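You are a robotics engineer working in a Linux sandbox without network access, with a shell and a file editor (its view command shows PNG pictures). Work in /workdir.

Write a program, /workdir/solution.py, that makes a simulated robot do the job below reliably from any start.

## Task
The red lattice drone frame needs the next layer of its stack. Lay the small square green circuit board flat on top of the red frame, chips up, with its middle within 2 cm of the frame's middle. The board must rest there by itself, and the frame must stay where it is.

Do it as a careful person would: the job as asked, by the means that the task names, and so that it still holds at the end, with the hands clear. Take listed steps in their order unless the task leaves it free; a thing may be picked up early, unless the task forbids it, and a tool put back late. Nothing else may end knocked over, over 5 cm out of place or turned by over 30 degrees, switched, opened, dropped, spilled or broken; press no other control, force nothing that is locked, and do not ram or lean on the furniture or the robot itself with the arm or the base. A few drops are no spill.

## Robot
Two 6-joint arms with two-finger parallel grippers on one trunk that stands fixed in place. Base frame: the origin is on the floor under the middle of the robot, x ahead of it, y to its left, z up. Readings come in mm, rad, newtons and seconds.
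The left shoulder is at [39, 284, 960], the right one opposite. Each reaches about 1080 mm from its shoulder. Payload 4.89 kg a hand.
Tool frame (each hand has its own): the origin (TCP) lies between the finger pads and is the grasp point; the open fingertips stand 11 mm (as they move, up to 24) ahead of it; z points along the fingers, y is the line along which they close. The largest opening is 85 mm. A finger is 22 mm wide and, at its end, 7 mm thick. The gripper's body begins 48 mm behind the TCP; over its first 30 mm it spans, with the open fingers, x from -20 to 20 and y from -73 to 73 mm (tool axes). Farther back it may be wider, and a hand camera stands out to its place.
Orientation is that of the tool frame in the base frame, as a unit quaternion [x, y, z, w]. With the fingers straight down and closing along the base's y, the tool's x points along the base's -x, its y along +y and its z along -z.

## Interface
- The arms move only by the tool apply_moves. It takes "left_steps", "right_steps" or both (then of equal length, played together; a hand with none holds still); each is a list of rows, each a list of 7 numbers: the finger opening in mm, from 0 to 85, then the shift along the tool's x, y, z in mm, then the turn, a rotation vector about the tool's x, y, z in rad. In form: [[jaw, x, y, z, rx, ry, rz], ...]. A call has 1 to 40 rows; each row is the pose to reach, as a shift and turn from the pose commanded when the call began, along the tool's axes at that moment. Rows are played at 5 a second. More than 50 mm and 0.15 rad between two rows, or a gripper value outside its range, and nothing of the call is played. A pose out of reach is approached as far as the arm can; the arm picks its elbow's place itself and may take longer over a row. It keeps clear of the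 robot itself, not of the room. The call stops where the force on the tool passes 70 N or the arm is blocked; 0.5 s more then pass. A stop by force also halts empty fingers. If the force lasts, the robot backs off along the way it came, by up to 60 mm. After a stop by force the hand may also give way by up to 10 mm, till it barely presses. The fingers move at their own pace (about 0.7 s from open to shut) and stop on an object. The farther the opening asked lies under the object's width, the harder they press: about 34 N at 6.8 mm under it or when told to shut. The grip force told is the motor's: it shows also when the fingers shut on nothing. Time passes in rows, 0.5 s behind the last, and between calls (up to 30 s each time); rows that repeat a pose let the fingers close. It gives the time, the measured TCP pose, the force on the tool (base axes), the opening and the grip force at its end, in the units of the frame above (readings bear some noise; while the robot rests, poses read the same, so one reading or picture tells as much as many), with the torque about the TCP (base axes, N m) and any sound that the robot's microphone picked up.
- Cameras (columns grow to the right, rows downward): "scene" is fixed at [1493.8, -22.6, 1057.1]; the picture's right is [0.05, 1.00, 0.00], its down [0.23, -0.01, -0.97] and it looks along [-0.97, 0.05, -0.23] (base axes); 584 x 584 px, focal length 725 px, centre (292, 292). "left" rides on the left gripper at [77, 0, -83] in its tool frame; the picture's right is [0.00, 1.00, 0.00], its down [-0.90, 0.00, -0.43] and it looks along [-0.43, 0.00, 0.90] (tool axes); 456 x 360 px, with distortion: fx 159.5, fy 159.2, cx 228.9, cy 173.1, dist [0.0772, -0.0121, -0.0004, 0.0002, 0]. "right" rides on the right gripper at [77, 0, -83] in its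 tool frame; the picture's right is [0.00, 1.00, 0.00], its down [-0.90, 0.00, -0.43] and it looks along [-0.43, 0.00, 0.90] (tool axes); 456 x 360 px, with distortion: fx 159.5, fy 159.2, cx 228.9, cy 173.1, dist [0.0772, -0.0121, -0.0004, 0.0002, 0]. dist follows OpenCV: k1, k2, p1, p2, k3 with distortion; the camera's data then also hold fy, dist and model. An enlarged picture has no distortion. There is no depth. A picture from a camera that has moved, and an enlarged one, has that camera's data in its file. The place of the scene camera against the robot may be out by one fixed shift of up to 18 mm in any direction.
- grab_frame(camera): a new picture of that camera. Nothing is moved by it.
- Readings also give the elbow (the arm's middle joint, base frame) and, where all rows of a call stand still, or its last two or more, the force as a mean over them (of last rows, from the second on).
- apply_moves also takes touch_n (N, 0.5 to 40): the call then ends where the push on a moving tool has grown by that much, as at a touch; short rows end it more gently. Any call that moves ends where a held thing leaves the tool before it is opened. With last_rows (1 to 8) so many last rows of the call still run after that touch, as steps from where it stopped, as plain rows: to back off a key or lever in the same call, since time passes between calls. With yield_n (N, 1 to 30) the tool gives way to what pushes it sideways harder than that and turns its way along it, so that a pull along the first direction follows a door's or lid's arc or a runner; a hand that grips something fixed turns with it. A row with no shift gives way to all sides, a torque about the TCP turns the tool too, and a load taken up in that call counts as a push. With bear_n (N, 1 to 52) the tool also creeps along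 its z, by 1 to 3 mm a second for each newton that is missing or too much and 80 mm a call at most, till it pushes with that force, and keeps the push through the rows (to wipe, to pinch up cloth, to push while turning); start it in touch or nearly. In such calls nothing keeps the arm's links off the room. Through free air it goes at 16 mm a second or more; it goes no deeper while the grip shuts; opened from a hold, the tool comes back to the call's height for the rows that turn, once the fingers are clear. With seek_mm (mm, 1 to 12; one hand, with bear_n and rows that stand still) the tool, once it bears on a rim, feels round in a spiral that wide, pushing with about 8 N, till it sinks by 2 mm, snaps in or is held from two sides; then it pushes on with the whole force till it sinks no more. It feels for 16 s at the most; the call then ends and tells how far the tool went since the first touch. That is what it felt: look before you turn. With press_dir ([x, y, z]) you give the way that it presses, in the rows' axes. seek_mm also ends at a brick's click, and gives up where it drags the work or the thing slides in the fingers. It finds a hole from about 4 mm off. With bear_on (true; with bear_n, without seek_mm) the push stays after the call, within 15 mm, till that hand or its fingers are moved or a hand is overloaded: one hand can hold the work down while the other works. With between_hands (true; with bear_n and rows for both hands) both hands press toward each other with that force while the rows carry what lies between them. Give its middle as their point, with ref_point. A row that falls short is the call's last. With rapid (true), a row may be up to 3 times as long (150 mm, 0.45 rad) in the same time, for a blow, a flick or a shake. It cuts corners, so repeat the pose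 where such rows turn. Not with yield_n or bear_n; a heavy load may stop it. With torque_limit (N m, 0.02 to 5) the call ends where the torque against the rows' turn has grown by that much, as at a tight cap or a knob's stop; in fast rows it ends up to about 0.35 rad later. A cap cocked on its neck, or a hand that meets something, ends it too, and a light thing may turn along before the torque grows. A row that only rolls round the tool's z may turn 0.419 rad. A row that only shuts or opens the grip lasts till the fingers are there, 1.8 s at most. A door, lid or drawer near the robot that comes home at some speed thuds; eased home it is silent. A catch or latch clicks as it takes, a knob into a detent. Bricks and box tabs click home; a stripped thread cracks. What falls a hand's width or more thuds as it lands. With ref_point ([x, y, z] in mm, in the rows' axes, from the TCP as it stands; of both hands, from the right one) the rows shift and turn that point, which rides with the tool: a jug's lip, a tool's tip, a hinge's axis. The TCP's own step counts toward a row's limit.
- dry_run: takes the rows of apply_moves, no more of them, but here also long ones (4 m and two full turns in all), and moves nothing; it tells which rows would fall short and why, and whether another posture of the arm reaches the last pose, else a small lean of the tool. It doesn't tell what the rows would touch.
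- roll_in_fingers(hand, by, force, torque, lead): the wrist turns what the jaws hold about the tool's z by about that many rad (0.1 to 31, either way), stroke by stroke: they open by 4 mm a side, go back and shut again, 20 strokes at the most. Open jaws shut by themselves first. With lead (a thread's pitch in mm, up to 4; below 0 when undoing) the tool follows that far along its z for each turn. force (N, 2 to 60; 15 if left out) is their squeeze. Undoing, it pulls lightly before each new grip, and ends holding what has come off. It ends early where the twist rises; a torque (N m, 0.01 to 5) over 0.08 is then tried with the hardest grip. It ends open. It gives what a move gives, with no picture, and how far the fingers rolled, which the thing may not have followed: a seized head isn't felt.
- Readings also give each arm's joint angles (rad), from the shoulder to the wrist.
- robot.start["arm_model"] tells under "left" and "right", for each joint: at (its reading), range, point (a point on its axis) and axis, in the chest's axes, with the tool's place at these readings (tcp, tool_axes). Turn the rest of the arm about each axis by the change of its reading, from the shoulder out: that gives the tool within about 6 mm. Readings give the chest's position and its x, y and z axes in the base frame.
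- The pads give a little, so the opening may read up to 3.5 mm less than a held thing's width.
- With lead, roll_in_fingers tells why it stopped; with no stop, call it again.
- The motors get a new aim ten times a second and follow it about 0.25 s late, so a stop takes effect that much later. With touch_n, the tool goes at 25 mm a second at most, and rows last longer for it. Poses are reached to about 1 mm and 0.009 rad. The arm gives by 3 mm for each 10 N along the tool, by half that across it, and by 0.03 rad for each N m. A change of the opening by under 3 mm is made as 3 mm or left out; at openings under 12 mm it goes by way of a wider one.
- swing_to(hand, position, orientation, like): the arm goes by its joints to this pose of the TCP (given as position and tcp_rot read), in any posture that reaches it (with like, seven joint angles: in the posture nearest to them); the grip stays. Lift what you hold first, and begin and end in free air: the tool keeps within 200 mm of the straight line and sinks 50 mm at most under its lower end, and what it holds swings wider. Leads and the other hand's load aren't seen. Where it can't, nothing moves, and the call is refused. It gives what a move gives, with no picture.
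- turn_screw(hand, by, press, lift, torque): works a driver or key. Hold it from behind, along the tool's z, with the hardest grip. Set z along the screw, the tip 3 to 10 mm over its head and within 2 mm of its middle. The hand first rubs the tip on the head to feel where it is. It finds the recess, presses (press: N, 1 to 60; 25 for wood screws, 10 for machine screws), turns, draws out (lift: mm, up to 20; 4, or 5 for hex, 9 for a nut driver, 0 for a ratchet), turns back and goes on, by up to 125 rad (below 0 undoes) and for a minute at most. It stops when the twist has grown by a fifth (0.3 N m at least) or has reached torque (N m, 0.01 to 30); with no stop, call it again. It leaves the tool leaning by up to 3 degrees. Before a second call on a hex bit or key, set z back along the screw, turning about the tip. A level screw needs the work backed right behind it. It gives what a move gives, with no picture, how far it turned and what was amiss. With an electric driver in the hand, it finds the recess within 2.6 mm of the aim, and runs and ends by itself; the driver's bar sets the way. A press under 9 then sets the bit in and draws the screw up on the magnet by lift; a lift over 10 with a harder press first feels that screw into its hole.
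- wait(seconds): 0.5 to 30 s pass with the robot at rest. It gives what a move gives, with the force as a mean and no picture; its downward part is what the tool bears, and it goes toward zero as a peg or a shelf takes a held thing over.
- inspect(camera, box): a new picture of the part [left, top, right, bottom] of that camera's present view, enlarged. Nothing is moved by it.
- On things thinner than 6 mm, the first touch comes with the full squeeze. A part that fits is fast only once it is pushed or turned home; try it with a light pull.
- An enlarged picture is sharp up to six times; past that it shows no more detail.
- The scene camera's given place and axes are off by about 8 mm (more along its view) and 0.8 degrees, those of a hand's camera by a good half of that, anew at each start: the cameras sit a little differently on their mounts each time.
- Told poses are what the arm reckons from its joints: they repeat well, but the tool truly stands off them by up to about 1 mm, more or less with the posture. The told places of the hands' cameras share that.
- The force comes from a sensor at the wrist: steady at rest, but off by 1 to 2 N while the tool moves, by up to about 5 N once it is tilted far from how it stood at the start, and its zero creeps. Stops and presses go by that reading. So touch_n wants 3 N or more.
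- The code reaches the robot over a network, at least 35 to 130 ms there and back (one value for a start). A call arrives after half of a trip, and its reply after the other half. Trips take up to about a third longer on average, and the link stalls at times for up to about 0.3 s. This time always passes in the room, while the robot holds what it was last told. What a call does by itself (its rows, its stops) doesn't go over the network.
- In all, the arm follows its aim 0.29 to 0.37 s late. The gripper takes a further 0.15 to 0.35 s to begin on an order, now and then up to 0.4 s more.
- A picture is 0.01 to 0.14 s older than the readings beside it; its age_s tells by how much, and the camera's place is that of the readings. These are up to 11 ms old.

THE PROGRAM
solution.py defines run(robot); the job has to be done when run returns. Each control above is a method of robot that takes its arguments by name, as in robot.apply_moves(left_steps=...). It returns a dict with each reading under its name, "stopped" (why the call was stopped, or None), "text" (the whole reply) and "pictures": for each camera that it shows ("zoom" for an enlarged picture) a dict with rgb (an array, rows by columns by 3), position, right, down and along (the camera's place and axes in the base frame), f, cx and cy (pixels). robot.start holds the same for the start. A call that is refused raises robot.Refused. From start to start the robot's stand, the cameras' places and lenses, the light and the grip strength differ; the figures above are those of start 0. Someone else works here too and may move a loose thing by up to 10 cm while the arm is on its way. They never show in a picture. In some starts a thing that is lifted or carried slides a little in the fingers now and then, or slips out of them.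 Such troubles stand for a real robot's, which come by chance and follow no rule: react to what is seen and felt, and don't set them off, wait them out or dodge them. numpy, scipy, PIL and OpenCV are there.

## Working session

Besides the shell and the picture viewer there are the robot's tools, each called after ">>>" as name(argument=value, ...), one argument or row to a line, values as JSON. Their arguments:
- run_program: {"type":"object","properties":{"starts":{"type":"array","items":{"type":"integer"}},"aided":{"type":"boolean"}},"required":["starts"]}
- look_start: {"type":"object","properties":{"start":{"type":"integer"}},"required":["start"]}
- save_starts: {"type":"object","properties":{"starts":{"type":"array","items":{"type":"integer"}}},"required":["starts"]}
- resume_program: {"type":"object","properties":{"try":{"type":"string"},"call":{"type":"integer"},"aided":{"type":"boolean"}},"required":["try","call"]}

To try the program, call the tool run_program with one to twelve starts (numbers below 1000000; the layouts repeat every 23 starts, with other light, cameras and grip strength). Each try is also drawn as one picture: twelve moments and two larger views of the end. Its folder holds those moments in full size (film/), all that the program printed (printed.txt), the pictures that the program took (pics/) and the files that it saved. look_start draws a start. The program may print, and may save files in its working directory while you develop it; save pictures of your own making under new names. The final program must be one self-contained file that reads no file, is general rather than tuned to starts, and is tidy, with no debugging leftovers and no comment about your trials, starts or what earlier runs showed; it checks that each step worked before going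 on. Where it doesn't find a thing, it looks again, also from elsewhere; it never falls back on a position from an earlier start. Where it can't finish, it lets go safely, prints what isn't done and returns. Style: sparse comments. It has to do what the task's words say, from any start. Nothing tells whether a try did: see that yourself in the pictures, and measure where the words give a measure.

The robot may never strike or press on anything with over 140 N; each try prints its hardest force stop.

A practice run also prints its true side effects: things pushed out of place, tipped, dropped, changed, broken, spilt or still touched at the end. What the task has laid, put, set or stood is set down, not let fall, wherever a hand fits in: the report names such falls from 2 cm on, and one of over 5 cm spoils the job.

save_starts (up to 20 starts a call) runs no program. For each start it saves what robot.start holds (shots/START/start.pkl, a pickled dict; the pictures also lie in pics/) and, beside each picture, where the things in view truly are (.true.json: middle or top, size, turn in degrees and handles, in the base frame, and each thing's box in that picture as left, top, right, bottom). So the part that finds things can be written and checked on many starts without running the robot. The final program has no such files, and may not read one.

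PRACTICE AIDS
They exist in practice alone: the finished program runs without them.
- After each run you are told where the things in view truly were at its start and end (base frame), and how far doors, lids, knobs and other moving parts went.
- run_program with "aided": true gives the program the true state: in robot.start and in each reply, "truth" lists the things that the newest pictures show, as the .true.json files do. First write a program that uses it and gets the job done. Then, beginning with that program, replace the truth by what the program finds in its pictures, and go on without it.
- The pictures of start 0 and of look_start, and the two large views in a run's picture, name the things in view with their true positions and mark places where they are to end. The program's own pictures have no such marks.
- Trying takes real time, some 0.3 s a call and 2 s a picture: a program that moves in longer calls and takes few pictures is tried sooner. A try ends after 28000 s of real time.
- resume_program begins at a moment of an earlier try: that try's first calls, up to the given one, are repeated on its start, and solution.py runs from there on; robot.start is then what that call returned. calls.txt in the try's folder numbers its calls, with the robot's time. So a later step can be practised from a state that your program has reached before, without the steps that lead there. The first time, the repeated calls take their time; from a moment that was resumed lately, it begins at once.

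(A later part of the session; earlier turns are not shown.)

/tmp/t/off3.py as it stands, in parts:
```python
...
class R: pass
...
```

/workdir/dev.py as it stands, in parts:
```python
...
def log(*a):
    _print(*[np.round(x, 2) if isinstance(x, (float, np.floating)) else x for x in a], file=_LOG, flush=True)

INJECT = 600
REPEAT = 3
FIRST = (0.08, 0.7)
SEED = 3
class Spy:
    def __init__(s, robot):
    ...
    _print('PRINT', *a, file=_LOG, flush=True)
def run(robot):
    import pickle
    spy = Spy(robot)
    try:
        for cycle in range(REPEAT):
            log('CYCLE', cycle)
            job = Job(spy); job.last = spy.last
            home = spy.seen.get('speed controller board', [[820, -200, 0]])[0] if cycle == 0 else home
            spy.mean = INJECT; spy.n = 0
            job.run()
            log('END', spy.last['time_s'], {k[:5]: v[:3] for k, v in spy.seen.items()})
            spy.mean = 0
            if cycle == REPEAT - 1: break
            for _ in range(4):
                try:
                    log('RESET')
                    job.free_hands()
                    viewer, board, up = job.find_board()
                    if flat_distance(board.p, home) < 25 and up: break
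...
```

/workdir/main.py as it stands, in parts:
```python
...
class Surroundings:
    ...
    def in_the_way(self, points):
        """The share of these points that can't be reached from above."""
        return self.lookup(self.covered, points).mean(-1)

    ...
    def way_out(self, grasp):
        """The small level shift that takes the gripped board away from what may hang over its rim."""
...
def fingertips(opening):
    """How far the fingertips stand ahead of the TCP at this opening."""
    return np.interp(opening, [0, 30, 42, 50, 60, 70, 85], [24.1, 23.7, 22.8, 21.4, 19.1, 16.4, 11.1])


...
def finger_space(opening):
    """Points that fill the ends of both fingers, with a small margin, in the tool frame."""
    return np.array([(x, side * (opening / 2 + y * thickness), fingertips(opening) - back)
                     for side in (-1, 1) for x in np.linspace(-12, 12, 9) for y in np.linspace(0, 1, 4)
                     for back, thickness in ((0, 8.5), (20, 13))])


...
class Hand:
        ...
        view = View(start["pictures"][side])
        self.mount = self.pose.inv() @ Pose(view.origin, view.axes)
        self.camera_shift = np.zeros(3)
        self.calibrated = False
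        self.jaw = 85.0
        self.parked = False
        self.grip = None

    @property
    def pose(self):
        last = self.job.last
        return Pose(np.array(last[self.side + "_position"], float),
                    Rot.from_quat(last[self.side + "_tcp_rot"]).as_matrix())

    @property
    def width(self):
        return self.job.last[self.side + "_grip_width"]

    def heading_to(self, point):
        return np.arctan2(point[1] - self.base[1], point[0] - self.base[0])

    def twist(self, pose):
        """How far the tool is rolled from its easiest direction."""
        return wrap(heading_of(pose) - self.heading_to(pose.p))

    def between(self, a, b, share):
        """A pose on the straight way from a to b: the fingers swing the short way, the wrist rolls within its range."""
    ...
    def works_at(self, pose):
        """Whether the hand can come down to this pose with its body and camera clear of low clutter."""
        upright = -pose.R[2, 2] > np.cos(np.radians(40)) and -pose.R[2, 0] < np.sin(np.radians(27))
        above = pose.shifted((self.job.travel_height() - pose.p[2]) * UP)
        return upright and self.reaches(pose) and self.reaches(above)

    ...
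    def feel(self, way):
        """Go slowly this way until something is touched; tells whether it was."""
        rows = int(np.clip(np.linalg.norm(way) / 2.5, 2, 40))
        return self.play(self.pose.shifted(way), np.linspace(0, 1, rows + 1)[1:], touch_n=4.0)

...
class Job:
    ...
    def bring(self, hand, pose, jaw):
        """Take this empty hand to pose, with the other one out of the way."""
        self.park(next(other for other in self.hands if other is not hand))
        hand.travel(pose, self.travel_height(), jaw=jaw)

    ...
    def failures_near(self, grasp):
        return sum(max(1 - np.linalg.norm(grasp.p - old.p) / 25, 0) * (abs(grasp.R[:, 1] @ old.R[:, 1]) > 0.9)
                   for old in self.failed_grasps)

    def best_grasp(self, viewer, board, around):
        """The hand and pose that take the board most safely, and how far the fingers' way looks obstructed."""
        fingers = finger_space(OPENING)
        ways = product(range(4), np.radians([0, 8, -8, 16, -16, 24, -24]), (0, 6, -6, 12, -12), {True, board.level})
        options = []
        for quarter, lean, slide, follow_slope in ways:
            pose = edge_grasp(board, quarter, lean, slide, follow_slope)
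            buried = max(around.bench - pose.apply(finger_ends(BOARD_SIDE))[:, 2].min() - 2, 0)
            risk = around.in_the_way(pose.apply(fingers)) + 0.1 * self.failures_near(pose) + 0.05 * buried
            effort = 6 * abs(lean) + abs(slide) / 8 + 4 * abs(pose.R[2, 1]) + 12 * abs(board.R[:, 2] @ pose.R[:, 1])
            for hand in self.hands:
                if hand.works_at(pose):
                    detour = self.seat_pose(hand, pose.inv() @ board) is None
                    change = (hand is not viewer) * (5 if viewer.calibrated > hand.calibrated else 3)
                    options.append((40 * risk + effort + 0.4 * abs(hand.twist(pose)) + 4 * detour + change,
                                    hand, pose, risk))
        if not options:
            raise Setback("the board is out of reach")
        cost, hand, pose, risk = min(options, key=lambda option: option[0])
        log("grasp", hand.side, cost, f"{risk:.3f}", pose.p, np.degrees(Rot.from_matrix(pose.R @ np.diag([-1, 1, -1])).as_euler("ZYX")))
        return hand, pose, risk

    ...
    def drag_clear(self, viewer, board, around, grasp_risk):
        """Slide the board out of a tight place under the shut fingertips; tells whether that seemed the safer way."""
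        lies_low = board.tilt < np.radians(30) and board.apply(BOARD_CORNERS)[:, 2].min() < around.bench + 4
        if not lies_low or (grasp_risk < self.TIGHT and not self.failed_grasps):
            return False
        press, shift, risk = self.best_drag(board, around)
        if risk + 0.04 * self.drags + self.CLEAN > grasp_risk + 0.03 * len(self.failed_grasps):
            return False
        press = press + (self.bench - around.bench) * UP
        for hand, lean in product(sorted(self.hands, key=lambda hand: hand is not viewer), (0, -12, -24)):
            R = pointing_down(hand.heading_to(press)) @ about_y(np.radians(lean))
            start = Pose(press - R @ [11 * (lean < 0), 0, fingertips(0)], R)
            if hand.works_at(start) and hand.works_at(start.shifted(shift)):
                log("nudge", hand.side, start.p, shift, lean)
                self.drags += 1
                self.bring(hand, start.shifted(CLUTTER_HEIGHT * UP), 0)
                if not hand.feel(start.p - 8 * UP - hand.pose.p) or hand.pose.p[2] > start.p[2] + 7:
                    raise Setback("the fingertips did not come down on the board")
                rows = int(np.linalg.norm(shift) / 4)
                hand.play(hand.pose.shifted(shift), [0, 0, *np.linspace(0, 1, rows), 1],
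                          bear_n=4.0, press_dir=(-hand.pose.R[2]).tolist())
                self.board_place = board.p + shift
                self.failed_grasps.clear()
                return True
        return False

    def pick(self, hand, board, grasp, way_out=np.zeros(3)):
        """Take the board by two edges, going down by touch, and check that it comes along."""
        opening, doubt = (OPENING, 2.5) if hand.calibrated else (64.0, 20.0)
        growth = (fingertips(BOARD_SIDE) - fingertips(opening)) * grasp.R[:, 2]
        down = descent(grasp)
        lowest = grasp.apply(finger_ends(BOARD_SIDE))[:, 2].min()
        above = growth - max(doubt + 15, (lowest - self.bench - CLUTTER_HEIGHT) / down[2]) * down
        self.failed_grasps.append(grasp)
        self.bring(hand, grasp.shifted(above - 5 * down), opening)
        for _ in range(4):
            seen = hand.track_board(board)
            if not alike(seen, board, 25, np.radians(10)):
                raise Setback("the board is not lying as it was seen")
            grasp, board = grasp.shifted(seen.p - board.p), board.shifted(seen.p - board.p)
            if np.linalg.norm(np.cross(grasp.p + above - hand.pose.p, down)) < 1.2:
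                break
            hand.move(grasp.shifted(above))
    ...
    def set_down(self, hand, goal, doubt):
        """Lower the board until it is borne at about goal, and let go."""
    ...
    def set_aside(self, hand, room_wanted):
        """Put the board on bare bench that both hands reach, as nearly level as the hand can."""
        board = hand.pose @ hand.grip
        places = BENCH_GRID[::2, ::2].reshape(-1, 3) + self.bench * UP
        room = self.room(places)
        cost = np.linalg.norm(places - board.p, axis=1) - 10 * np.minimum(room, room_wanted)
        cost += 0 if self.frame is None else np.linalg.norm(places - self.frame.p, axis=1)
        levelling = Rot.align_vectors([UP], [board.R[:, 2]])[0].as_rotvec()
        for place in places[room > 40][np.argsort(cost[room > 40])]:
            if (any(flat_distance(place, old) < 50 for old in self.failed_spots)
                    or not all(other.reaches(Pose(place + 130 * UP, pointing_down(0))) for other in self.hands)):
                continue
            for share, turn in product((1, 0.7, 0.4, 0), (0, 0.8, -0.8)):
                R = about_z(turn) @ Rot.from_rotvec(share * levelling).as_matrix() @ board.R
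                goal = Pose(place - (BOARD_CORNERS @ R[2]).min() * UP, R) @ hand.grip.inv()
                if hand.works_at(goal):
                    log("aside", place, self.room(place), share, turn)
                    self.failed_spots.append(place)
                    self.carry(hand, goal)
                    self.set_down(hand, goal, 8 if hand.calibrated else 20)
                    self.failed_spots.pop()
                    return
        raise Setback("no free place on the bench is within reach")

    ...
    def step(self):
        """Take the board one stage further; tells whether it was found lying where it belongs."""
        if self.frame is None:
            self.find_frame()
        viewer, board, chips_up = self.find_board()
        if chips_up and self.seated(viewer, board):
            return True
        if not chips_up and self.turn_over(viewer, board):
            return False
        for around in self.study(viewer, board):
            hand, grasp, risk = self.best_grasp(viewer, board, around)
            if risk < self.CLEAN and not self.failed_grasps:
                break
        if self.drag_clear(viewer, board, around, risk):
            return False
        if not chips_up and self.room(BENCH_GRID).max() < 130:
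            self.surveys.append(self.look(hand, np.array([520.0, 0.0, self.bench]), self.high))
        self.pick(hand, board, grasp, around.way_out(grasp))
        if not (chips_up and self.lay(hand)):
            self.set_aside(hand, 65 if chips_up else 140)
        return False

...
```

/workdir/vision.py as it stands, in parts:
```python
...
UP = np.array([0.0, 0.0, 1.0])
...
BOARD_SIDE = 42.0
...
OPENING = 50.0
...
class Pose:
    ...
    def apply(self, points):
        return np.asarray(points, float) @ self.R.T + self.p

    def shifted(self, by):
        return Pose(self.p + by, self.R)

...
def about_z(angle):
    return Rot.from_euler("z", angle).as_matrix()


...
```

>>> run_program(
  starts=[3,6,8,1,10,13],
  aided=true,
)

```text
start 3: the program ran to its end; ended at 497 s after 305 calls; force stops 0; side effects: none; picture: runs/019_start3/film.png
truly, at the start (base frame, mm): speed controller board middle [820.0, -200.0, 753.0], turned 0.0 degrees; red printed frame middle [875.0, 121.0, 769.0], turned 0.0 degrees; black case lid middle [653.0, -191.0, 761.0], turned to 180.0 degrees (shut 0.0, open 180.0); rolled wrist strap middle [702.0, -99.0, 762.0], turned -6.0 degrees; propeller nut middle [907.0, -209.0, 787.0], turned 0.0 degrees; clockwise green propeller middle [917.0, -204.0, 780.0], turned 0.0 degrees; rear right motor middle [907.0, -209.0, 772.0], turned to 0.0 degrees (shut 0.0, open 360.0); black case middle [675.0, -55.0, 766.0], turned -6.0 degrees; lens hood middle [704.0, -46.0, 765.0], turned -6.0 degrees; olive printed frame middle [824.0, -78.0, 762.0], turned 0.0 degrees; rear right ducted propeller middle [846.0, 281.0, 780.0], turned to 0.0 degrees (shut 0.0, open 360.0); hex driver middle [570.0, 231.0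, 759.0], turned 88.0 degrees; rear left ducted propeller middle [847.0, 360.0, 780.0], turned to 0.0 degrees (shut 0.0, open 360.0); hex driver middle [535.0, 221.0, 759.0], turned 92.0 degrees; nut tray middle [525.0, 370.0, 758.0], turned 0.0 degrees; ducted mini drone middle [869.0, 320.0, 783.0], turned -1.0 degrees
truly, at the end (base frame, mm): speed controller board middle [868.0, 124.0, 791.0], turned -136.0 degrees; red printed frame middle [873.0, 124.0, 769.0], turned 0.0 degrees; hex driver middle [570.0, 231.0, 759.0], turned 88.0 degrees; hex driver middle [535.0, 221.0, 759.0], turned 92.0 degrees; nut driver middle [500.0, 202.0, 759.0], turned 86.0 degrees; black case lid middle [653.0, -191.0, 761.0], turned to 180.0 degrees (shut 0.0, open 180.0); rear left ducted propeller middle [847.0, 360.0, 780.0], turned to 0.0 degrees (shut 0.0, open 360.0)
truly, parts that move: black case lid turns from 0 (shut) to 180 (open) degrees: 180 at the start, 180 to 180 on the way, 180 at the end; rear right motor turns from 0 (shut) to 360 (open) degrees: 0 at the start, 0 to 0 on the way, 0 at the end; rear right ducted propeller turns from 0 (shut) to 360 (open) degrees: 0 at the start, 0 to 0 on the way, 0 at the end; rear left ducted propeller turns from 0 (shut) to 360 (open) degrees: 0 at the start, 0 to 0 on the way, 0 at the end; front right ducted propeller turns from 0 (shut) to 360 (open) degrees: 0 at the start, 0 to 0 on the way, 0 at the end; front left ducted propeller turns from 0 (shut) to 360 (open) degrees: 0 at the start, 0 to 0 on the way, 0 at the end; kitchen scale tare button slides from 0 (shut) to 2 (open) mm: -0 at the start, -0 to -0 on the way, -0 at the end; record button slides from 0 (shut) to 2 (open) mm: -0 at the start, -0 to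 -0 on the way, -0 at the end
Done: the board lies on top of the frame.
Done: the board lies on top of the frame.
Done: the board lies on top of the frame.

start 6: the program ran to its end; ended at 392 s after 248 calls; force stops 0; side effects: none; picture: runs/019_start6/film.png
truly, at the start (base frame, mm): speed controller board middle [820.0, -200.0, 753.0], turned 0.0 degrees; red printed frame middle [875.0, 121.0, 769.0], turned 0.0 degrees; grey case zip middle [782.0, 235.0, 771.0], slid to -0.0 (shut 0.0, open 143.0); rear right ducted propeller middle [846.0, 281.0, 780.0], turned to 0.0 degrees (shut 0.0, open 360.0); rear left ducted propeller middle [847.0, 360.0, 780.0], turned to 0.0 degrees (shut 0.0, open 360.0); nut tray middle [525.0, 370.0, 758.0], turned 0.0 degrees; hex driver middle [570.0, 231.0, 759.0], turned 88.0 degrees; grey case middle [853.0, 328.0, 767.0], turned 1.0 degrees; ducted mini drone middle [869.0, 320.0, 783.0], turned -1.0 degrees; hex driver middle [535.0, 221.0, 759.0], turned 92.0 degrees; mini drone power button middle [905.0, 320.0, 794.0], slid to -0.0 (shut 0.0, open 2.0); kitchen scale middle [570.0, 495.0, 759.0], turned -90.0 degrees; kitchen scale tare button middle [508.0, 453.0, 769.0], slid to -0.0 (shut 0.0, open 2.0); black case lid middle [653.0, -191.0, 761.0], turned to 180.0 degrees (shut 0.0, open 180.0); front right ducted propeller middle [901.0, 281.0, 780.0], turned to 0.0 degrees (shut 0.0, open 360.0); front left ducted propeller middle [901.0, 359.0, 780.0], turned to 0.0 degrees (shut 0.0, open 360.0)
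truly, at the end (base frame, mm): speed controller board middle [873.0, 126.0, 791.0], turned -46.0 degrees; red printed frame middle [873.0, 123.0, 769.0], turned -1.0 degrees; nut tray middle [525.0, 370.0, 758.0], turned 0.0 degrees; hex driver middle [570.0, 231.0, 759.0], turned 88.0 degrees; hex driver middle [535.0, 221.0, 759.0], turned 92.0 degrees; nut driver middle [500.0, 202.0, 759.0], turned 86.0 degrees; black case lid middle [653.0, -191.0, 761.0], turned to 180.0 degrees (shut 0.0, open 180.0); grey case lid middle [851.0, 507.0, 760.0], turned to 180.0 degrees (shut 0.0, open 180.0); rear left ducted propeller middle [847.0, 360.0, 780.0], turned to 0.0 degrees (shut 0.0, open 360.0); grey case zip middle [782.0, 235.0, 771.0], slid to -0.0 (shut 0.0, open 143.0)
truly, parts that move: grey case zip slides from 0 (shut) to 143 (open) mm: -0 at the start, -0 to -0 on the way, -0 at the end; rear right ducted propeller turns from 0 (shut) to 360 (open) degrees: 0 at the start, 0 to 0 on the way, 0 at the end; rear left ducted propeller turns from 0 (shut) to 360 (open) degrees: 0 at the start, 0 to 0 on the way, 0 at the end; mini drone power button slides from 0 (shut) to 2 (open) mm: -0 at the start, -0 to -0 on the way, -0 at the end; kitchen scale tare button slides from 0 (shut) to 2 (open) mm: -0 at the start, -0 to -0 on the way, -0 at the end; black case lid turns from 0 (shut) to 180 (open) degrees: 180 at the start, 180 to 180 on the way, 180 at the end; front right ducted propeller turns from 0 (shut) to 360 (open) degrees: 0 at the start, 0 to 0 on the way, 0 at the end; front left ducted propeller turns from 0 (shut) to 360 (open) degrees: 0 at the start, 0 to 0 on the way, 0 at the end
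Done: the board lies on top of the frame.
Done: the board lies on top of the frame.
Done: the board lies on top of the frame.

start 8: the program ran to its end; ended at 491 s after 313 calls; force stops 0; side effects: none; picture: runs/019_start8/film.png
truly, at the start (base frame, mm): speed controller board middle [820.0, -150.0, 753.0], turned 0.0 degrees; red printed frame middle [875.0, 171.0, 769.0], turned 0.0 degrees; hex driver middle [570.0, 281.0, 759.0], turned 88.0 degrees; hex driver middle [535.0, 271.0, 759.0], turned 92.0 degrees; nut driver middle [500.0, 252.0, 759.0], turned 86.0 degrees; black case lid middle [653.0, -141.0, 761.0], turned to 180.0 degrees (shut 0.0, open 180.0); nut tray middle [525.0, 420.0, 758.0], turned 0.0 degrees; black case zip middle [627.0, 71.0, 770.0], slid to 0.0 (shut 0.0, open 98.0); propeller nut middle [907.0, -159.0, 787.0], turned 0.0 degrees; clockwise green propeller middle [917.0, -154.0, 780.0], turned 0.0 degrees; rear right motor middle [907.0, -159.0, 772.0], turned to 0.0 degrees (shut 0.0, open 360.0); grey case zip middle [782.0, 285.0, 771.0], slid to -0.0 (shut 0.0, open 143.0); kitchen scale tare button middle [508.0, 503.0, 769.0], slid to -0.0 (shut 0.0, open 2.0); failed print middle [771.0, 170.0, 757.0], turned 0.0 degrees; rolled wrist strap middle [702.0, -49.0, 762.0], turned -6.0 degrees; action camera middle [732.0, 84.0, 762.0], turned -20.0 degrees
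truly, at the end (base frame, mm): speed controller board middle [873.0, 180.0, 791.0], turned 46.0 degrees; red printed frame middle [878.0, 178.0, 769.0], turned 1.0 degrees; nut tray middle [525.0, 420.0, 758.0], turned 0.0 degrees; hex driver middle [570.0, 281.0, 759.0], turned 88.0 degrees; hex driver middle [535.0, 271.0, 759.0], turned 92.0 degrees; nut driver middle [500.0, 252.0, 759.0], turned 86.0 degrees; grey case zip middle [782.0, 285.0, 771.0], slid to -0.0 (shut 0.0, open 143.0); rear left ducted propeller middle [847.0, 410.0, 780.0], turned to 0.0 degrees (shut 0.0, open 360.0); rear right ducted propeller middle [846.0, 331.0, 780.0], turned to 0.0 degrees (shut 0.0, open 360.0)
truly, parts that move: black case lid turns from 0 (shut) to 180 (open) degrees: 180 at the start, 180 to 180 on the way, 180 at the end; black case zip slides from 0 (shut) to 98 (open) mm: 0 at the start, 0 to 0 on the way, 0 at the end; rear right motor turns from 0 (shut) to 360 (open) degrees: 0 at the start, 0 to 0 on the way, -0 at the end; grey case zip slides from 0 (shut) to 143 (open) mm: -0 at the start, -0 to -0 on the way, -0 at the end; kitchen scale tare button slides from 0 (shut) to 2 (open) mm: -0 at the start, -0 to -0 on the way, -0 at the end; rear right ducted propeller turns from 0 (shut) to 360 (open) degrees: 0 at the start, 0 to 0 on the way, 0 at the end; rear left ducted propeller turns from 0 (shut) to 360 (open) degrees: 0 at the start, 0 to 0 on the way, 0 at the end; front right ducted propeller turns from 0 (shut) to 360 (open) degrees: 0 at the start, 0 to 0 on the way, 0 at the end
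Done: the board lies on top of the frame.
Done: the board lies on top of the frame.
Done: the board lies on top of the frame.

start 1: the program ran to its end; ended at 631 s after 391 calls; force stops 0; side effects: none; picture: runs/019_start1/film.png
truly, at the start (base frame, mm): speed controller board middle [820.0, -100.0, 753.0], turned 0.0 degrees; red printed frame middle [875.0, 221.0, 769.0], turned 0.0 degrees; black case lid middle [653.0, -91.0, 761.0], turned to 180.0 degrees (shut 0.0, open 180.0); hex driver middle [570.0, 331.0, 759.0], turned 88.0 degrees; hex driver middle [535.0, 321.0, 759.0], turned 92.0 degrees; nut driver middle [500.0, 302.0, 759.0], turned 86.0 degrees; rolled wrist strap middle [702.0, 1.0, 762.0], turned -6.0 degrees; black case zip middle [627.0, 121.0, 770.0], slid to 0.0 (shut 0.0, open 98.0); black case middle [675.0, 45.0, 766.0], turned -6.0 degrees; nut tray middle [525.0, 470.0, 758.0], turned 0.0 degrees; lens hood middle [704.0, 54.0, 765.0], turned -6.0 degrees; grey case zip middle [782.0, 335.0, 771.0], slid to -0.0 (shut 0.0, open 143.0); failed print middle [771.0, 220.0, 757.0], turned 0.0 degrees; action camera middle [732.0, 134.0, 762.0], turned -20.0 degrees; olive printed frame middle [824.0, 22.0, 762.0], turned 0.0 degrees; propeller nut middle [907.0, -109.0, 787.0], turned 0.0 degrees
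truly, at the end (base frame, mm): speed controller board middle [865.0, 226.0, 791.0], turned 135.0 degrees; red printed frame middle [869.0, 224.0, 769.0], turned 0.0 degrees; kitchen scale tare button middle [508.0, 553.0, 769.0], slid to -0.0 (shut 0.0, open 2.0); nut tray middle [525.0, 470.0, 758.0], turned 0.0 degrees; kitchen scale middle [570.0, 595.0, 759.0], turned -90.0 degrees; hex driver middle [570.0, 331.0, 759.0], turned 88.0 degrees; hex driver middle [535.0, 321.0, 759.0], turned 92.0 degrees; nut driver middle [500.0, 302.0, 759.0], turned 86.0 degrees; flight battery middle [595.0, 730.0, 765.0], turned 90.0 degrees; flight battery middle [525.0, 750.0, 765.0], turned 90.0 degrees; grey case zip middle [782.0, 335.0, 771.0], slid to -0.0 (shut 0.0, open 143.0); rear left ducted propeller middle [847.0, 460.0, 780.0], turned to 0.0 degrees (shut 0.0, open 360.0); rear right ducted propeller middle [846.0, 381.0, 780.0], turned to 0.0 degrees (shut 0.0, open 360.0); grey case middle [853.0, 428.0, 767.0], turned 1.0 degrees; ducted mini drone middle [869.0, 420.0, 783.0], turned -1.0 degrees; grey case lid middle [851.0, 607.0, 760.0], turned to 180.0 degrees (shut 0.0, open 180.0)
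truly, parts that move: black case lid turns from 0 (shut) to 180 (open) degrees: 180 at the start, 180 to 180 on the way, 180 at the end; black case zip slides from 0 (shut) to 98 (open) mm: 0 at the start, 0 to 0 on the way, 0 at the end; grey case zip slides from 0 (shut) to 143 (open) mm: -0 at the start, -0 to -0 on the way, -0 at the end; kitchen scale tare button slides from 0 (shut) to 2 (open) mm: -0 at the start, -0 to -0 on the way, -0 at the end; rear right ducted propeller turns from 0 (shut) to 360 (open) degrees: 0 at the start, 0 to 0 on the way, 0 at the end; rear left ducted propeller turns from 0 (shut) to 360 (open) degrees: 0 at the start, 0 to 0 on the way, 0 at the end; front right ducted propeller turns from 0 (shut) to 360 (open) degrees: 0 at the start, 0 to 0 on the way, 0 at the end; rear left motor turns from 0 (shut) to 360 (open) degrees: -0 at the start, -0 to -0 on the way, -0 at the end
Done: the board lies on top of the frame.
Done: the board lies on top of the frame.
Done: the board lies on top of the frame.

start 10: the program ran to its end; ended at 751 s after 449 calls; force stops 0; side effects: esc board was dropped, not set down; speed controller board was let fall 5 cm into its place; picture: runs/019_start10/film.png
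truly, at the start (base frame, mm): speed controller board middle [820.0, -100.0, 753.0], turned 0.0 degrees; red printed frame middle [875.0, 221.0, 769.0], turned 0.0 degrees; grey case zip middle [782.0, 335.0, 771.0], slid to -0.0 (shut 0.0, open 143.0); hex driver middle [570.0, 331.0, 759.0], turned 88.0 degrees; black case lid middle [653.0, -91.0, 761.0], turned to 180.0 degrees (shut 0.0, open 180.0); hex driver middle [535.0, 321.0, 759.0], turned 92.0 degrees; rear right ducted propeller middle [846.0, 381.0, 780.0], turned to 0.0 degrees (shut 0.0, open 360.0); failed print middle [771.0, 220.0, 757.0], turned 0.0 degrees; nut driver middle [500.0, 302.0, 759.0], turned 86.0 degrees; rear left ducted propeller middle [847.0, 460.0, 780.0], turned to 0.0 degrees (shut 0.0, open 360.0); black case zip middle [627.0, 121.0, 770.0], slid to 0.0 (shut 0.0, open 98.0); record button middle [735.0, 124.0, 771.0], slid to -0.0 (shut 0.0, open 2.0); ducted mini drone middle [869.0, 420.0, 783.0], turned -1.0 degrees; action camera middle [732.0, 134.0, 762.0], turned -20.0 degrees; nut tray middle [525.0, 470.0, 758.0], turned 0.0 degrees; grey case middle [853.0, 428.0, 767.0], turned 1.0 degrees
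truly, at the end (base frame, mm): speed controller board middle [796.0, -59.0, 753.0], turned 25.0 degrees; red printed frame middle [876.0, 224.0, 769.0], turned 1.0 degrees; nut tray middle [525.0, 470.0, 758.0], turned 0.0 degrees; hex driver middle [570.0, 331.0, 759.0], turned 88.0 degrees; hex driver middle [535.0, 321.0, 759.0], turned 92.0 degrees; nut driver middle [500.0, 302.0, 759.0], turned 86.0 degrees; grey case zip middle [782.0, 335.0, 771.0], slid to -0.0 (shut 0.0, open 143.0); rear right ducted propeller middle [846.0, 381.0, 780.0], turned to 0.0 degrees (shut 0.0, open 360.0); grey case middle [853.0, 428.0, 767.0], turned 1.0 degrees; ducted mini drone middle [869.0, 420.0, 783.0], turned -1.0 degrees
truly, parts that move: grey case zip slides from 0 (shut) to 143 (open) mm: -0 at the start, -0 to -0 on the way, -0 at the end; black case lid turns from 0 (shut) to 180 (open) degrees: 180 at the start, 180 to 180 on the way, 180 at the end; rear right ducted propeller turns from 0 (shut) to 360 (open) degrees: 0 at the start, 0 to 0 on the way, 0 at the end; rear left ducted propeller turns from 0 (shut) to 360 (open) degrees: 0 at the start, 0 to 0 on the way, 0 at the end; black case zip slides from 0 (shut) to 98 (open) mm: 0 at the start, 0 to 0 on the way, 0 at the end; record button slides from 0 (shut) to 2 (open) mm: -0 at the start, -0 to -0 on the way, -0 at the end; front right ducted propeller turns from 0 (shut) to 360 (open) degrees: 0 at the start, 0 to 0 on the way, 0 at the end; rear left motor turns from 0 (shut) to 360 (open) degrees: -0 at the start, -2.4 to -0 on the way, -2.4 at the end
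Done: the board lies on top of the frame.
Done: the board lies on top of the frame.
Not done: the board is not on the frame.

start 13: the program ran to its end; ended at 754 s after 477 calls; force stops 0; side effects: none; picture: runs/019_start13/film.png
truly, at the start (base frame, mm): speed controller board middle [820.0, -100.0, 753.0], turned 0.0 degrees; red printed frame middle [875.0, 221.0, 769.0], turned 0.0 degrees; hex driver middle [570.0, 331.0, 759.0], turned 88.0 degrees; hex driver middle [535.0, 321.0, 759.0], turned 92.0 degrees; nut driver middle [500.0, 302.0, 759.0], turned 86.0 degrees; black case lid middle [653.0, -91.0, 761.0], turned to 180.0 degrees (shut 0.0, open 180.0); nut tray middle [525.0, 470.0, 758.0], turned 0.0 degrees; black case zip middle [627.0, 121.0, 770.0], slid to 0.0 (shut 0.0, open 98.0); grey case zip middle [782.0, 335.0, 771.0], slid to -0.0 (shut 0.0, open 143.0); rolled wrist strap middle [702.0, 1.0, 762.0], turned -6.0 degrees; failed print middle [771.0, 220.0, 757.0], turned 0.0 degrees; black case middle [675.0, 45.0, 766.0], turned -6.0 degrees; kitchen scale tare button middle [508.0, 553.0, 769.0], slid to -0.0 (shut 0.0, open 2.0); record button middle [735.0, 124.0, 771.0], slid to -0.0 (shut 0.0, open 2.0); action camera middle [732.0, 134.0, 762.0], turned -20.0 degrees; lens hood middle [704.0, 54.0, 765.0], turned -6.0 degrees
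truly, at the end (base frame, mm): speed controller board middle [872.0, 230.0, 791.0], turned -133.0 degrees; red printed frame middle [876.0, 229.0, 769.0], turned 1.0 degrees; hex driver middle [570.0, 331.0, 759.0], turned 88.0 degrees; hex driver middle [535.0, 321.0, 759.0], turned 92.0 degrees; nut driver middle [500.0, 302.0, 759.0], turned 86.0 degrees; grey case zip middle [782.0, 335.0, 771.0], slid to -0.0 (shut 0.0, open 143.0); rear left ducted propeller middle [847.0, 460.0, 780.0], turned to 0.0 degrees (shut 0.0, open 360.0); rear right ducted propeller middle [846.0, 381.0, 780.0], turned to 0.0 degrees (shut 0.0, open 360.0); grey case middle [853.0, 428.0, 767.0], turned 1.0 degrees; ducted mini drone middle [869.0, 420.0, 783.0], turned -1.0 degrees
truly, parts that move: black case lid turns from 0 (shut) to 180 (open) degrees: 180 at the start, 180 to 180 on the way, 180 at the end; black case zip slides from 0 (shut) to 98 (open) mm: 0 at the start, 0 to 0 on the way, 0 at the end; grey case zip slides from 0 (shut) to 143 (open) mm: -0 at the start, -0 to -0 on the way, -0 at the end; kitchen scale tare button slides from 0 (shut) to 2 (open) mm: -0 at the start, -0 to -0 on the way, -0 at the end; record button slides from 0 (shut) to 2 (open) mm: -0 at the start, -0 to -0 on the way, -0 at the end; rear right ducted propeller turns from 0 (shut) to 360 (open) degrees: 0 at the start, 0 to 0 on the way, 0 at the end; front right ducted propeller turns from 0 (shut) to 360 (open) degrees: 0 at the start, 0 to 0 on the way, 0 at the end; rear left ducted propeller turns from 0 (shut) to 360 (open) degrees: 0 at the start, 0 to 0 on the way, 0 at the end
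Done: the board lies on top of the frame.
Done: the board lies on top of the frame.
Done: the board lies on top of the frame.
```

```bash
cd /workdir && python brief.py 019
```

```text
== 019_start1
   
    49:DROP(854 96 759 -8 12) nudge nudge OK | t=157.0 b=870 222 791 46 1 red=875 221 769 0 0 ol=824 22 762 0 2 fp=771 220 757 0 0
   
    255:DROP(805 -56 753 132 0) 
    295:DROP(820 3 777 113 7) 
    341:DROP(851 109 753 115 0) 
    391:DROP(859 188 791 65 4) OK | t=433.7 b=867 225 791 -44 1 red=871 223 769 0 0 ol=823 27 762 0 2 fp=771 220 757 0 0
   
    597:DROP(819 -42 759 71 18) OK | t=630.7 b=865 226 791 135 1 red=869 224 769 0 0 ol=823 28 762 2 2 fp=771 220 757 0 0
== 019_start3
   
    48:DROP(822 -159 753 -23 0) OK | t=103.7 b=870 121 791 137 1 red=875 121 769 0 0 ol=825 -77 762 1 2 fp=771 120 757 0 0
   
    209:DROP(819 -161 753 66 0) aside 
    266:DROP(771 155 757 -137 11) 
    304:DROP(775 155 754 -131 4) OK | t=342.1 b=869 124 791 -135 1 red=874 122 769 0 0 ol=825 -77 762 1 2 fp=773 116 757 -6 0
   
    467:DROP(845 -4 753 -174 0) OK | t=496.9 b=868 124 791 -136 1 red=873 124 769 0 0 ol=825 -78 762 1 2 fp=773 116 757 -6 0
== 019_start6
   
    48:DROP(833 -99 777 -24 3) OK | t=94.5 b=870 122 791 -44 1 red=875 121 769 0 0 ol=823 -82 762 0 2 fp=771 120 757 0 0
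   
    217:DROP(846 -14 758 -114 12) OK | t=247.3 b=869 124 791 -45 1 red=874 122 769 0 0 ol=823 -86 762 0 2 fp=771 120 757 0 0
   
    383:DROP(848 -10 753 -90 0) 
    423:DROP(873 126 791 -46 1) OK | t=391.8 b=873 126 791 -46 1 red=873 123 769 -1 0 ol=824 -90 762 -2 2 fp=771 120 757 0 0
== 019_start8
   
    48:DROP(847 49 753 -38 0) met nudge OK | t=145.2 b=870 173 791 -135 1 red=875 171 769 0 0 ol=824 -28 762 0 2 fp=771 170 757 0 0
   
    256:DROP(819 -101 753 -83 0) OK | t=290.2 b=871 176 791 -44 1 red=876 175 769 1 0 ol=825 -22 762 8 2 fp=771 170 757 0 0
   
    409:DROP(853 56 753 32 0) met nudge OK | t=491.3 b=873 180 791 46 1 red=878 178 769 1 0 ol=824 -26 762 2 2 fp=771 170 757 0 0
== 019_start10
   
    49:DROP(823 -49 760 -16 16) 
    93:DROP(873 220 792 45 1) OK | t=86.4 b=873 220 792 45 1 red=875 221 769 0 0 ol=824 23 762 0 2 fp=771 220 757 0 0
   
    199:DROP(846 111 753 48 0) 
    247:DROP(817 113 753 112 0) OK | t=272.4 b=871 224 791 46 1 red=876 222 769 1 0 ol=824 22 762 6 2 fp=771 220 757 0 0
   noclose nudge Setback: the fingertips did not come down on the board nudge Setback: the fingertips did not come down on the board nudge Setback: the fingertips did not come down on the board nudge Setback: the fingertips did not come down on the board nudge Setback: the fingertips did not come down on the board nudge Setback: the fingertips did not come down on the board noclose nudge Setback: the fingertips did not come down on the board nudge Setback: the fingertips did not come down on the board FAIL | t=751.0 b=796 -59 753 25 0 red=876 224 769 1 0 ol=810 11 762 -4 2 fp=771 220 757 0 0
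== 019_start13
   
    45:DROP(896 119 753 -80 0) OK | t=76.3 b=869 225 791 -45 1 red=874 223 769 0 0 ol=824 22 762 0 2 fp=771 220 757 0 0
   
    280:DROP(824 -63 753 -107 0) 
    323:DROP(854 96 758 -58 15) met nudge met nudge 
    473:DROP(828 129 753 -155 0) OK | t=504.0 b=869 228 791 136 1 red=874 225 769 1 0 ol=825 19 762 5 2 fp=771 220 757 0 0
   
    629:DROP(848 100 753 -151 0) met nudge 
    722:DROP(861 119 753 -170 0) OK | t=754.1 b=872 230 791 -133 1 red=876 229 769 1 0 ol=825 19 762 5 2 fp=771 220 757 0 0
```

```bash
cd /workdir && grep -n -E '^(CYCLE|RESET|PRINT|END)' runs/019_start10/log.txt | cut -c1-110 | sed -n 1,60p
```

```text
3:CYCLE 0
49:PRINT Setback: the board left the fingers
93:PRINT Setback: the board left the fingers
103:PRINT Done: the board lies on top of the frame.
104:END 86.4 {'speed': ([873.0, 220.0, 792.0], 45.0, 1), 'red p': ([875.0, 221.0, 769.0], 0.0, 0), 'faile': ([
105:RESET
150:CYCLE 1
199:PRINT Setback: the board left the fingers
247:PRINT Setback: the board left the fingers
313:PRINT Done: the board lies on top of the frame.
314:END 272.4 {'speed': ([871.0, 224.0, 791.0], 46.0, 1), 'red p': ([876.0, 222.0, 769.0], 1.0, 0), 'faile': (
315:RESET
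351:PRINT reset setback the board left the fingers
352:RESET
380:PRINT reset setback a finger met something beside the board
381:RESET
424:PRINT reset setback the board left the fingers
425:RESET
470:PRINT reset setback the board left the fingers
473:CYCLE 2
512:PRINT Setback: the fingers did not close on the board's edges
536:PRINT Setback: the fingertips did not come down on the board
559:PRINT Setback: the fingertips did not come down on the board
582:PRINT Setback: the fingertips did not come down on the board
606:PRINT Setback: the fingertips did not come down on the board
629:PRINT Setback: the fingertips did not come down on the board
653:PRINT Setback: the fingertips did not come down on the board
685:PRINT Setback: the fingers did not close on the board's edges
709:PRINT Setback: the fingertips did not come down on the board
732:PRINT Setback: the fingertips did not come down on the board
736:PRINT Not done: the board is not on the frame.
737:END 751.0 {'speed': ([796.0, -59.0, 753.0], 25.0, 0), 'red p': ([876.0, 224.0, 769.0], 1.0, 0), 'faile': (
```

```bash
cd /workdir && sed -n 473,562p runs/019_start10/log.txt | cut -c1-180
```

```text
CYCLE 2
    PIC 122 grab_frame
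play right [ 509.9 -479.9 1019.9] [ 509.8 -479.9 1019.5] 85.2 [0.2, 0.1, 0.0] 3 429.3 
play left [ 768.6  238.8 1019.9] [ 769.2  239.2 1019.1] 85.2 [-1.3, 1.5, -0.6] 14 432.8 
    PIC 123 grab_frame
    PIC 124 inspect
frame [882.9 227.8 741.5] 1.22
    PIC 125 grab_frame
play left [733.3 -77.3 871.5] [732.3 -77.6 871.7] 85.2 [-0.2, 1.2, 0.1] 14 436.7 
    PIC 126 grab_frame
board left [801.4 -54.  744.5] False
play left [781.4 -41.2 871.5] [781.9 -40.5 872. ] 85.2 [-0.3, 0.5, -0.3] 4 438.3 
    PIC 127 grab_frame
    PIC 128 inspect
board left [800.  -54.9 744.5] (array([801.5, -55.4, 740.6]), array([25.3,  1.1]), (True, np.float64(0.29683219347595696)))
    PIC 129 inspect
grasp left 7.28 0.097 [806.9 -66.7 764.5] [-64.7 -16.    0. ]
play left [788.3 -77.4 871.5] [788.2 -77.3 871. ] 85.2 [-0.2, 1.1, -0.7] 21 443.6 
    PIC 130 inspect
    PIC 131 inspect
grasp left 7.28 0.097 [806.9 -66.7 764.5] [-64.7 -16.    0. ]
play left [802.1 -55.7 871.2] [802.  -55.7 871.6] 85.2 [-0.4, 0.3, -0.7] 21 448.8 
play left [816.  -34.2 871.5] [815.7 -34.  871.4] 85.2 [-0.4, 0.3, -0.5] 21 453.8 
    PIC 132 inspect
    PIC 133 inspect
grasp left 0.5 0.007 [801.5 -55.4 763.4] [-64.7   0.    0. ]
way out 0.2 0.0 [ 0. -6.  0.]
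play left [801.5 -55.4 841.5] [801.7 -55.6 841.4] 64.4 [0.0, 0.8, -0.2] 14 457.6 
play left [801.5 -55.4 808.5] [802.1 -55.9 808.3] 64.4 [-0.2, 1.2, 0.3] 3 458.9 
    PIC 134 inspect
track [801.5 -55.4 740.6] (array([801.1, -57.6, 743.1]), array([-154.8,    0.2]), (True, np.float64(0.3354211791434603)))
play left [801.1 -57.6 806. ] [801.  -56.6 806.3] 64.4 [-0.4, 0.9, -0.6] 3 460.4 
    PIC 135 inspect
track [801.1 -57.6 743.1] (array([801. , -57.6, 743.1]), array([-154.8,    0.3]), (True, np.float64(0.32689745272805826)))
    TRUTH olive [822.0, 15.0, 766.0] -1.0 11 [736.0, 796.0]
play left [801.  -57.6 738.1] [801.5 -57.9 774.9] 64.4 [-1.0, 0.8, 0.7] 27 464.3 stopped in row 16 (left hand): the force on the tool changed by as muc
depth -13.82 True
    TRUTH olive [810.0, 9.0, 766.0] -1.0 11 [736.0, 796.0]
play left [801.5 -57.9 779.2] [801.3 -57.6 780.1] 35.6 [0.1, 0.9, 1.8] 6 466.2 
PRINT Setback: the fingers did not close on the board's edges
    TRUTH olive [810.0, 11.0, 762.0] -1.0 2 [745.0, 779.0]
play left [801.  -57.7 805.1] [800.7 -57.8 804. ] 35.2 [-0.1, 0.5, -0.7] 3 467.5 
play left [800.7 -57.8 841.5] [800.9 -57.8 841.7] 35.2 [-0.6, 1.5, -1.2] 3 468.8 
play left [779.9 -41.5 871.5] [779.6 -40.9 871.1] 85.2 [-0.2, 0.6, -0.7] 8 471.1 
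    PIC 136 grab_frame
    PIC 137 inspect
board left [800.4 -54.7 744.5] (array([801.7, -55.2, 740.5]), array([-154.7,    0.7]), (True, np.float64(0.3065206080383042)))
    PIC 138 inspect
grasp left 16.99 0.396 [796.3 -57.7 763.3] [25.3  0.   0. ]
play left [788.5 -77.2 871.5] [788.8 -78.1 871.6] 85.2 [-0.4, 0.9, -0.5] 21 476.4 
    PIC 139 inspect
    PIC 140 inspect
grasp left 16.16 0.375 [796.3 -57.7 763.3] [25.3  0.   0. ]
play left [802.5 -56.  871.5] [802.7 -55.5 871.3] 85.2 [0.3, 1.0, -1.1] 21 481.7 
play left [816.2 -33.9 871.5] [816.4 -33.8 871.6] 85.2 [0.3, 0.4, -0.8] 21 486.6 
    PIC 141 inspect
    PIC 142 inspect
grasp left 10.0 0.226 [799.2 -49.7 763.3] [-64.7   0.    0. ]
drag plan [0. 0. 3.] [  6. -18.   0.] 0.009 0.018 0.000
nudge left [801.7 -55.2 768.6] [  6. -18.   0.] 0
play left [801.7 -55.2 841.5] [801.7 -55.6 841.2] 0.0 [-0.7, 0.4, -0.4] 21 492.0 
play left [801.7 -55.2 812.6] [801.5 -54.8 813. ] 0.0 [-0.4, 0.8, -0.1] 3 493.3 
play left [801.7 -55.2 760.6] [802.1 -54.7 777.2] 0.0 [-0.1, 1.4, -0.2] 20 497.1 stopped in row 16 (left hand): the force on the tool changed by as muc
PRINT Setback: the fingertips did not come down on the board
play left [802.1 -54.7 802.2] [802.  -54.8 802.6] 0.0 [-0.1, 0.9, -1.2] 3 498.4 
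play left [802.  -54.8 841.5] [801.9 -54.9 841.4] 0.0 [-0.9, 1.1, -0.8] 3 499.7 
play left [788.5 -77.2 871.5] [788.1 -77.  870.8] 85.2 [-0.5, 1.1, -0.4] 21 504.6 
    PIC 143 grab_frame
    PIC 144 inspect
board left [792.5 -53.6 744.5] (array([793.7, -51.9, 739.8]), array([25.3,  1. ]), (True, np.float64(0.30530007610818777)))
    PIC 145 inspect
grasp left 24.05 0.577 [796.3 -57.3 762.6] [-64.7   0.    0. ]
play left [798.3 -53.7 871.1] [798.5 -54.3 871.5] 85.2 [-0.7, 0.5, -1.3] 21 509.9 
play left [808.4 -30.4 871.5] [808.4 -30.3 871.6] 85.2 [-0.5, 0.5, 0.2] 21 514.8 
    PIC 146 inspect
    PIC 147 inspect
grasp left 11.36 0.241 [798.9 -62.7 762.6] [-64.7   0.    0. ]
play left [771.8 -37.8 871.5] [771.9 -38.1 871.2] 85.2 [0.3, 0.3, -0.5] 21 520.1 
    PIC 148 inspect
    PIC 149 inspect
grasp left 8.64 0.192 [791.1 -46.5 762.6] [-64.7   0.    0. ]
drag plan [0. 0. 3.] [ 12. -12.   0.] 0.009 0.018 0.000
nudge left [793.7 -51.9 768.6] [ 12. -12.   0.] 0
play left [793.7 -51.9 841.5] [793.5 -51.4 841.7] 0.0 [-0.9, 1.2, -0.8] 3 522.5 
play left [793.7 -51.9 812.6] [794.1 -52.1 812.7] 0.0 [-0.1, 1.0, -0.2] 3 523.8 
play left [793.7 -51.9 760.6] [794.4 -52.1 777.4] 0.0 [-0.5, 1.0, 0.7] 20 527.7 stopped in row 17 (left hand): the force on the tool changed by as muc
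PRINT Setback: the fingertips did not come down on the board
play left [794.3 -52.3 802.4] [793.6 -52.1 802. ] 0.0 [0.5, 1.4, -1.1] 4 529.2 
play left [793.6 -52.1 841.5] [793.8 -52.1 841.9] 0.0 [0.0, 0.3, -1.1] 3 530.5 
play left [808.4 -30.4 871.5] [807.9 -30.5 871.3] 85.2 [0.0, 0.6, -0.5] 21 535.4 
```

```bash
cd /workdir && python - <<'EOF'
s = open('main.py').read()
def rep(a, b, n=1):
    global s
    assert s.count(a) == n, (s.count(a), a)
    s = s.replace(a, b)
rep('''    def heading_to(self, point):''', '''    @property
    def opening(self):
        """How wide the fingers go round the board: wider while the camera's place is in doubt."""
        return OPENING if self.calibrated else OPENING + 14

    @property
    def doubt(self):
        """How far the heights that the camera tells may be out."""
        return 2.5 if self.calibrated else 20.0

    def heading_to(self, point):''')
rep('''        opening, doubt = (OPENING, 2.5) if hand.calibrated else (64.0, 20.0)
        growth = (fingertips(BOARD_SIDE) - fingertips(opening)) * grasp.R[:, 2]
''', '''        doubt = hand.doubt
        growth = (fingertips(BOARD_SIDE) - fingertips(hand.opening)) * grasp.R[:, 2]
''')
rep("self.bring(hand, grasp.shifted(above - 5 * down), opening)", "self.bring(hand, grasp.shifted(above - 5 * down), hand.opening)")
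rep('''                if not hand.feel(start.p - 8 * UP - hand.pose.p) or hand.pose.p[2] > start.p[2] + 7:
''', '''                doubt = viewer.doubt + 5
                if not hand.feel(start.p - doubt * UP - hand.pose.p) or hand.pose.p[2] > start.p[2] + doubt:
''')
rep("self.set_down(hand, goal, 8 if hand.calibrated else 20)", "self.set_down(hand, goal, hand.doubt + 5)")
rep('''        fingers = finger_space(OPENING)
        ways = product(range(4)''', '''        fingers = {hand: finger_space(hand.opening) for hand in self.hands}
        ways = product(range(4)''')
rep('''            risk = around.in_the_way(pose.apply(fingers)) + 0.1 * self.failures_near(pose) + 0.05 * buried
''', '''            doubts = 0.1 * self.failures_near(pose) + 0.05 * buried
''')
rep('''                if hand.works_at(pose):
                    detour''', '''                if hand.works_at(pose):
                    risk = around.in_the_way(pose.apply(fingers[hand])) + doubts
                    detour''')
open('main.py', 'w').write(s)
EOF
OMP_NUM_THREADS=1 python /tmp/t/off3.py '017_*' '018_*' '019_*' | grep -E '\[8(1[0-9]|20)\.0, -(9[89]|10[01]|1[45][019]|199|20[01])\.0, 753' | awk '{print $1,$2,$3,$8,$10,$12,$15,$16,$17}' | column -c 200
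```

```text
bash: column: command not found
```

```bash
cd /workdir && OMP_NUM_THREADS=1 python /tmp/t/off3.py '017_*' '018_*' '019_*' > /tmp/t/o3.txt; grep -E '\[8(1[0-9]|20)\.0, -(9[89]|10[01]|1[45][019]|199|20[01])\.0, 753' /tmp/t/o3.txt | awk '{print $1,$2,$3,"v"$8,$10,$12,$15,$16,$17}' | paste - - | cut -c1-200
```

```text
017_start0:15 [820.0, -200.0, v2 0.021 0.014 [ 0. -6.]	017_start2:15 [820.0, -150.0, v2 0.007 0.000 [0. 0.] 
017_start2:227 [811.0, -150.0, v2 0.000 0.007 [0. 0.] 	017_start2:591 [811.0, -151.0, v3 0.000 0.000 [0. 0.] 
017_start3:15 [820.0, -200.0, v2 0.021 0.028 [ 0. -6.]	017_start3:177 [817.0, -200.0, v2 0.000 0.035 [0. 0.] 
017_start3:337 [815.0, -200.0, v3 0.028 0.000 [0. 0.] 	017_start3:356 [815.0, -200.0, v3 0.000 0.000 [ 0. -6.]
017_start4:15 [820.0, -100.0, v2 0.000 0.000 [0. 0.] 	017_start7:15 [820.0, -100.0, v2 0.000 0.000 [0. 0.] 
017_start8:15 [820.0, -150.0, v2 0.007 0.000 [ 0. -6.]	017_start8:172 [811.0, -150.0, v2 0.000 0.000 [0. 0.] 
017_start8:352 [812.0, -151.0, v2 0.007 0.000 [0. 0.] 	017_start8:366 [812.0, -151.0, v3 0.000 0.000 [0. 0.] 
017_start8:386 [812.0, -151.0, v3 0.033 0.000 [0. 0.] 	018_start1:15 [820.0, -100.0, v2 0.000 0.000 [0. 0.] 
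018_start1:420 [814.0, -99.0, v1 0.021 0.000 [ 6. 12.]	018_start10:18 [820.0, -100.0, v2 0.000 0.000 [0. 0.] 
018_start11:18 [820.0, -150.0, v2 0.000 0.000 [0. 0.] 	018_start12:15 [820.0, -200.0, v2 0.014 0.028 [0. 0.] 
018_start12:208 [820.0, -199.0, v2 0.007 0.035 [0. 0.] 	018_start5:18 [820.0, -150.0, v2 0.007 0.000 [0. 0.] 
018_start5:47 [819.0, -150.0, v3 0.000 0.000 [0. 0.] 	018_start5:237 [812.0, -151.0, v2 0.000 0.000 [0. 0.] 
018_start6:15 [820.0, -200.0, v3 0.035 0.014 [0. 0.] 	018_start6:270 [811.0, -200.0, v2 0.000 0.035 [0. 0.] 
019_start1:15 [820.0, -100.0, v2 0.000 0.000 [0. 0.] 	019_start1:225 [811.0, -99.0, v1 0.021 0.056 [0. 6.] 
019_start1:566 [812.0, -99.0, v1 0.014 0.042 [6. 6.] 	019_start10:18 [820.0, -100.0, v1 0.000 0.021 [-6. 12.] 
019_start13:15 [820.0, -100.0, v2 0.000 0.000 [0. 0.] 	019_start13:596 [810.0, -100.0, v2 0.000 0.000 [0. 0.] 
019_start3:15 [820.0, -200.0, v2 0.021 0.028 [0. 0.] 	019_start3:176 [816.0, -200.0, v2 0.000 0.028 [0. 0.] 
019_start3:432 [815.0, -200.0, v2 0.014 0.035 [0. 6.] 	019_start6:15 [820.0, -200.0, v2 0.000 0.014 [0. 0.] 
019_start6:183 [811.0, -200.0, v2 0.000 0.007 [0. 0.] 	019_start6:350 [812.0, -200.0, v2 0.000 0.007 [0. 0.] 
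019_start8:15 [820.0, -150.0, v2 0.000 0.000 [0. 0.] 	019_start8:220 [810.0, -150.0, v2 0.000 0.000 [6. 0.] 
019_start8:264 [819.0, -101.0, v3 0.007 0.007 [ 0. -6.]	
```

```bash
cd /workdir && python - <<'EOF'
s = open('main.py').read()
def rep(a, b, n=1):
    global s
    assert s.count(a) == n, (s.count(a), a)
    s = s.replace(a, b)
rep('''            if risk < self.CLEAN and not self.failed_grasps:
                break
''', '''            way_out = around.way_out(grasp)
            if risk < self.CLEAN and not way_out.any() and not self.failed_grasps:
                break
''')
rep("self.pick(hand, board, grasp, around.way_out(grasp))", "self.pick(hand, board, grasp, way_out)")
open('main.py', 'w').write(s)

s = open('dev.py').read()
rep("SEED = 3\n", "SEED = 4\nFAKE = True\n")
rep("INJECT = 600", "INJECT = 0")
rep('''            job.run()
''', '''            if FAKE: fake(job, spy, cycle)
            job.run()
            job.__dict__.pop('pick', None)
''')
rep('''def run(robot):
    import pickle''', '''def fake(job, spy, cycle):
    a = spy.rng.uniform(0, 2 * np.pi); shift = spy.rng.uniform(50, 100) * np.array([np.cos(a), np.sin(a), 0]); todo = [1]
    real = job.pick
    def pick(hand, board, grasp, *more):
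        if todo:
            todo.pop()
            if cycle % 2 == 0:
                log('PRINT fake frame', shift.round()); job.frame = Pose(job.frame.p + shift, about_z(spy.rng.uniform(-0.4, 0.4)) @ job.frame.R)
            else:
                s = shift * [-np.sign(shift[0]), 1, 1]
                log('PRINT fake board', s.round()); board, grasp = board.shifted(s), grasp.shifted(s); job.board_place = board.p
        return real(hand, board, grasp, *more)
    job.pick = pick

def run(robot):
    import pickle''')
open('dev.py', 'w').write(s)
EOF
cat vision.py main.py dev.py > solution.py && python -c "import ast;ast.parse(open('solution.py').read())"
```

```text
(no output)
```

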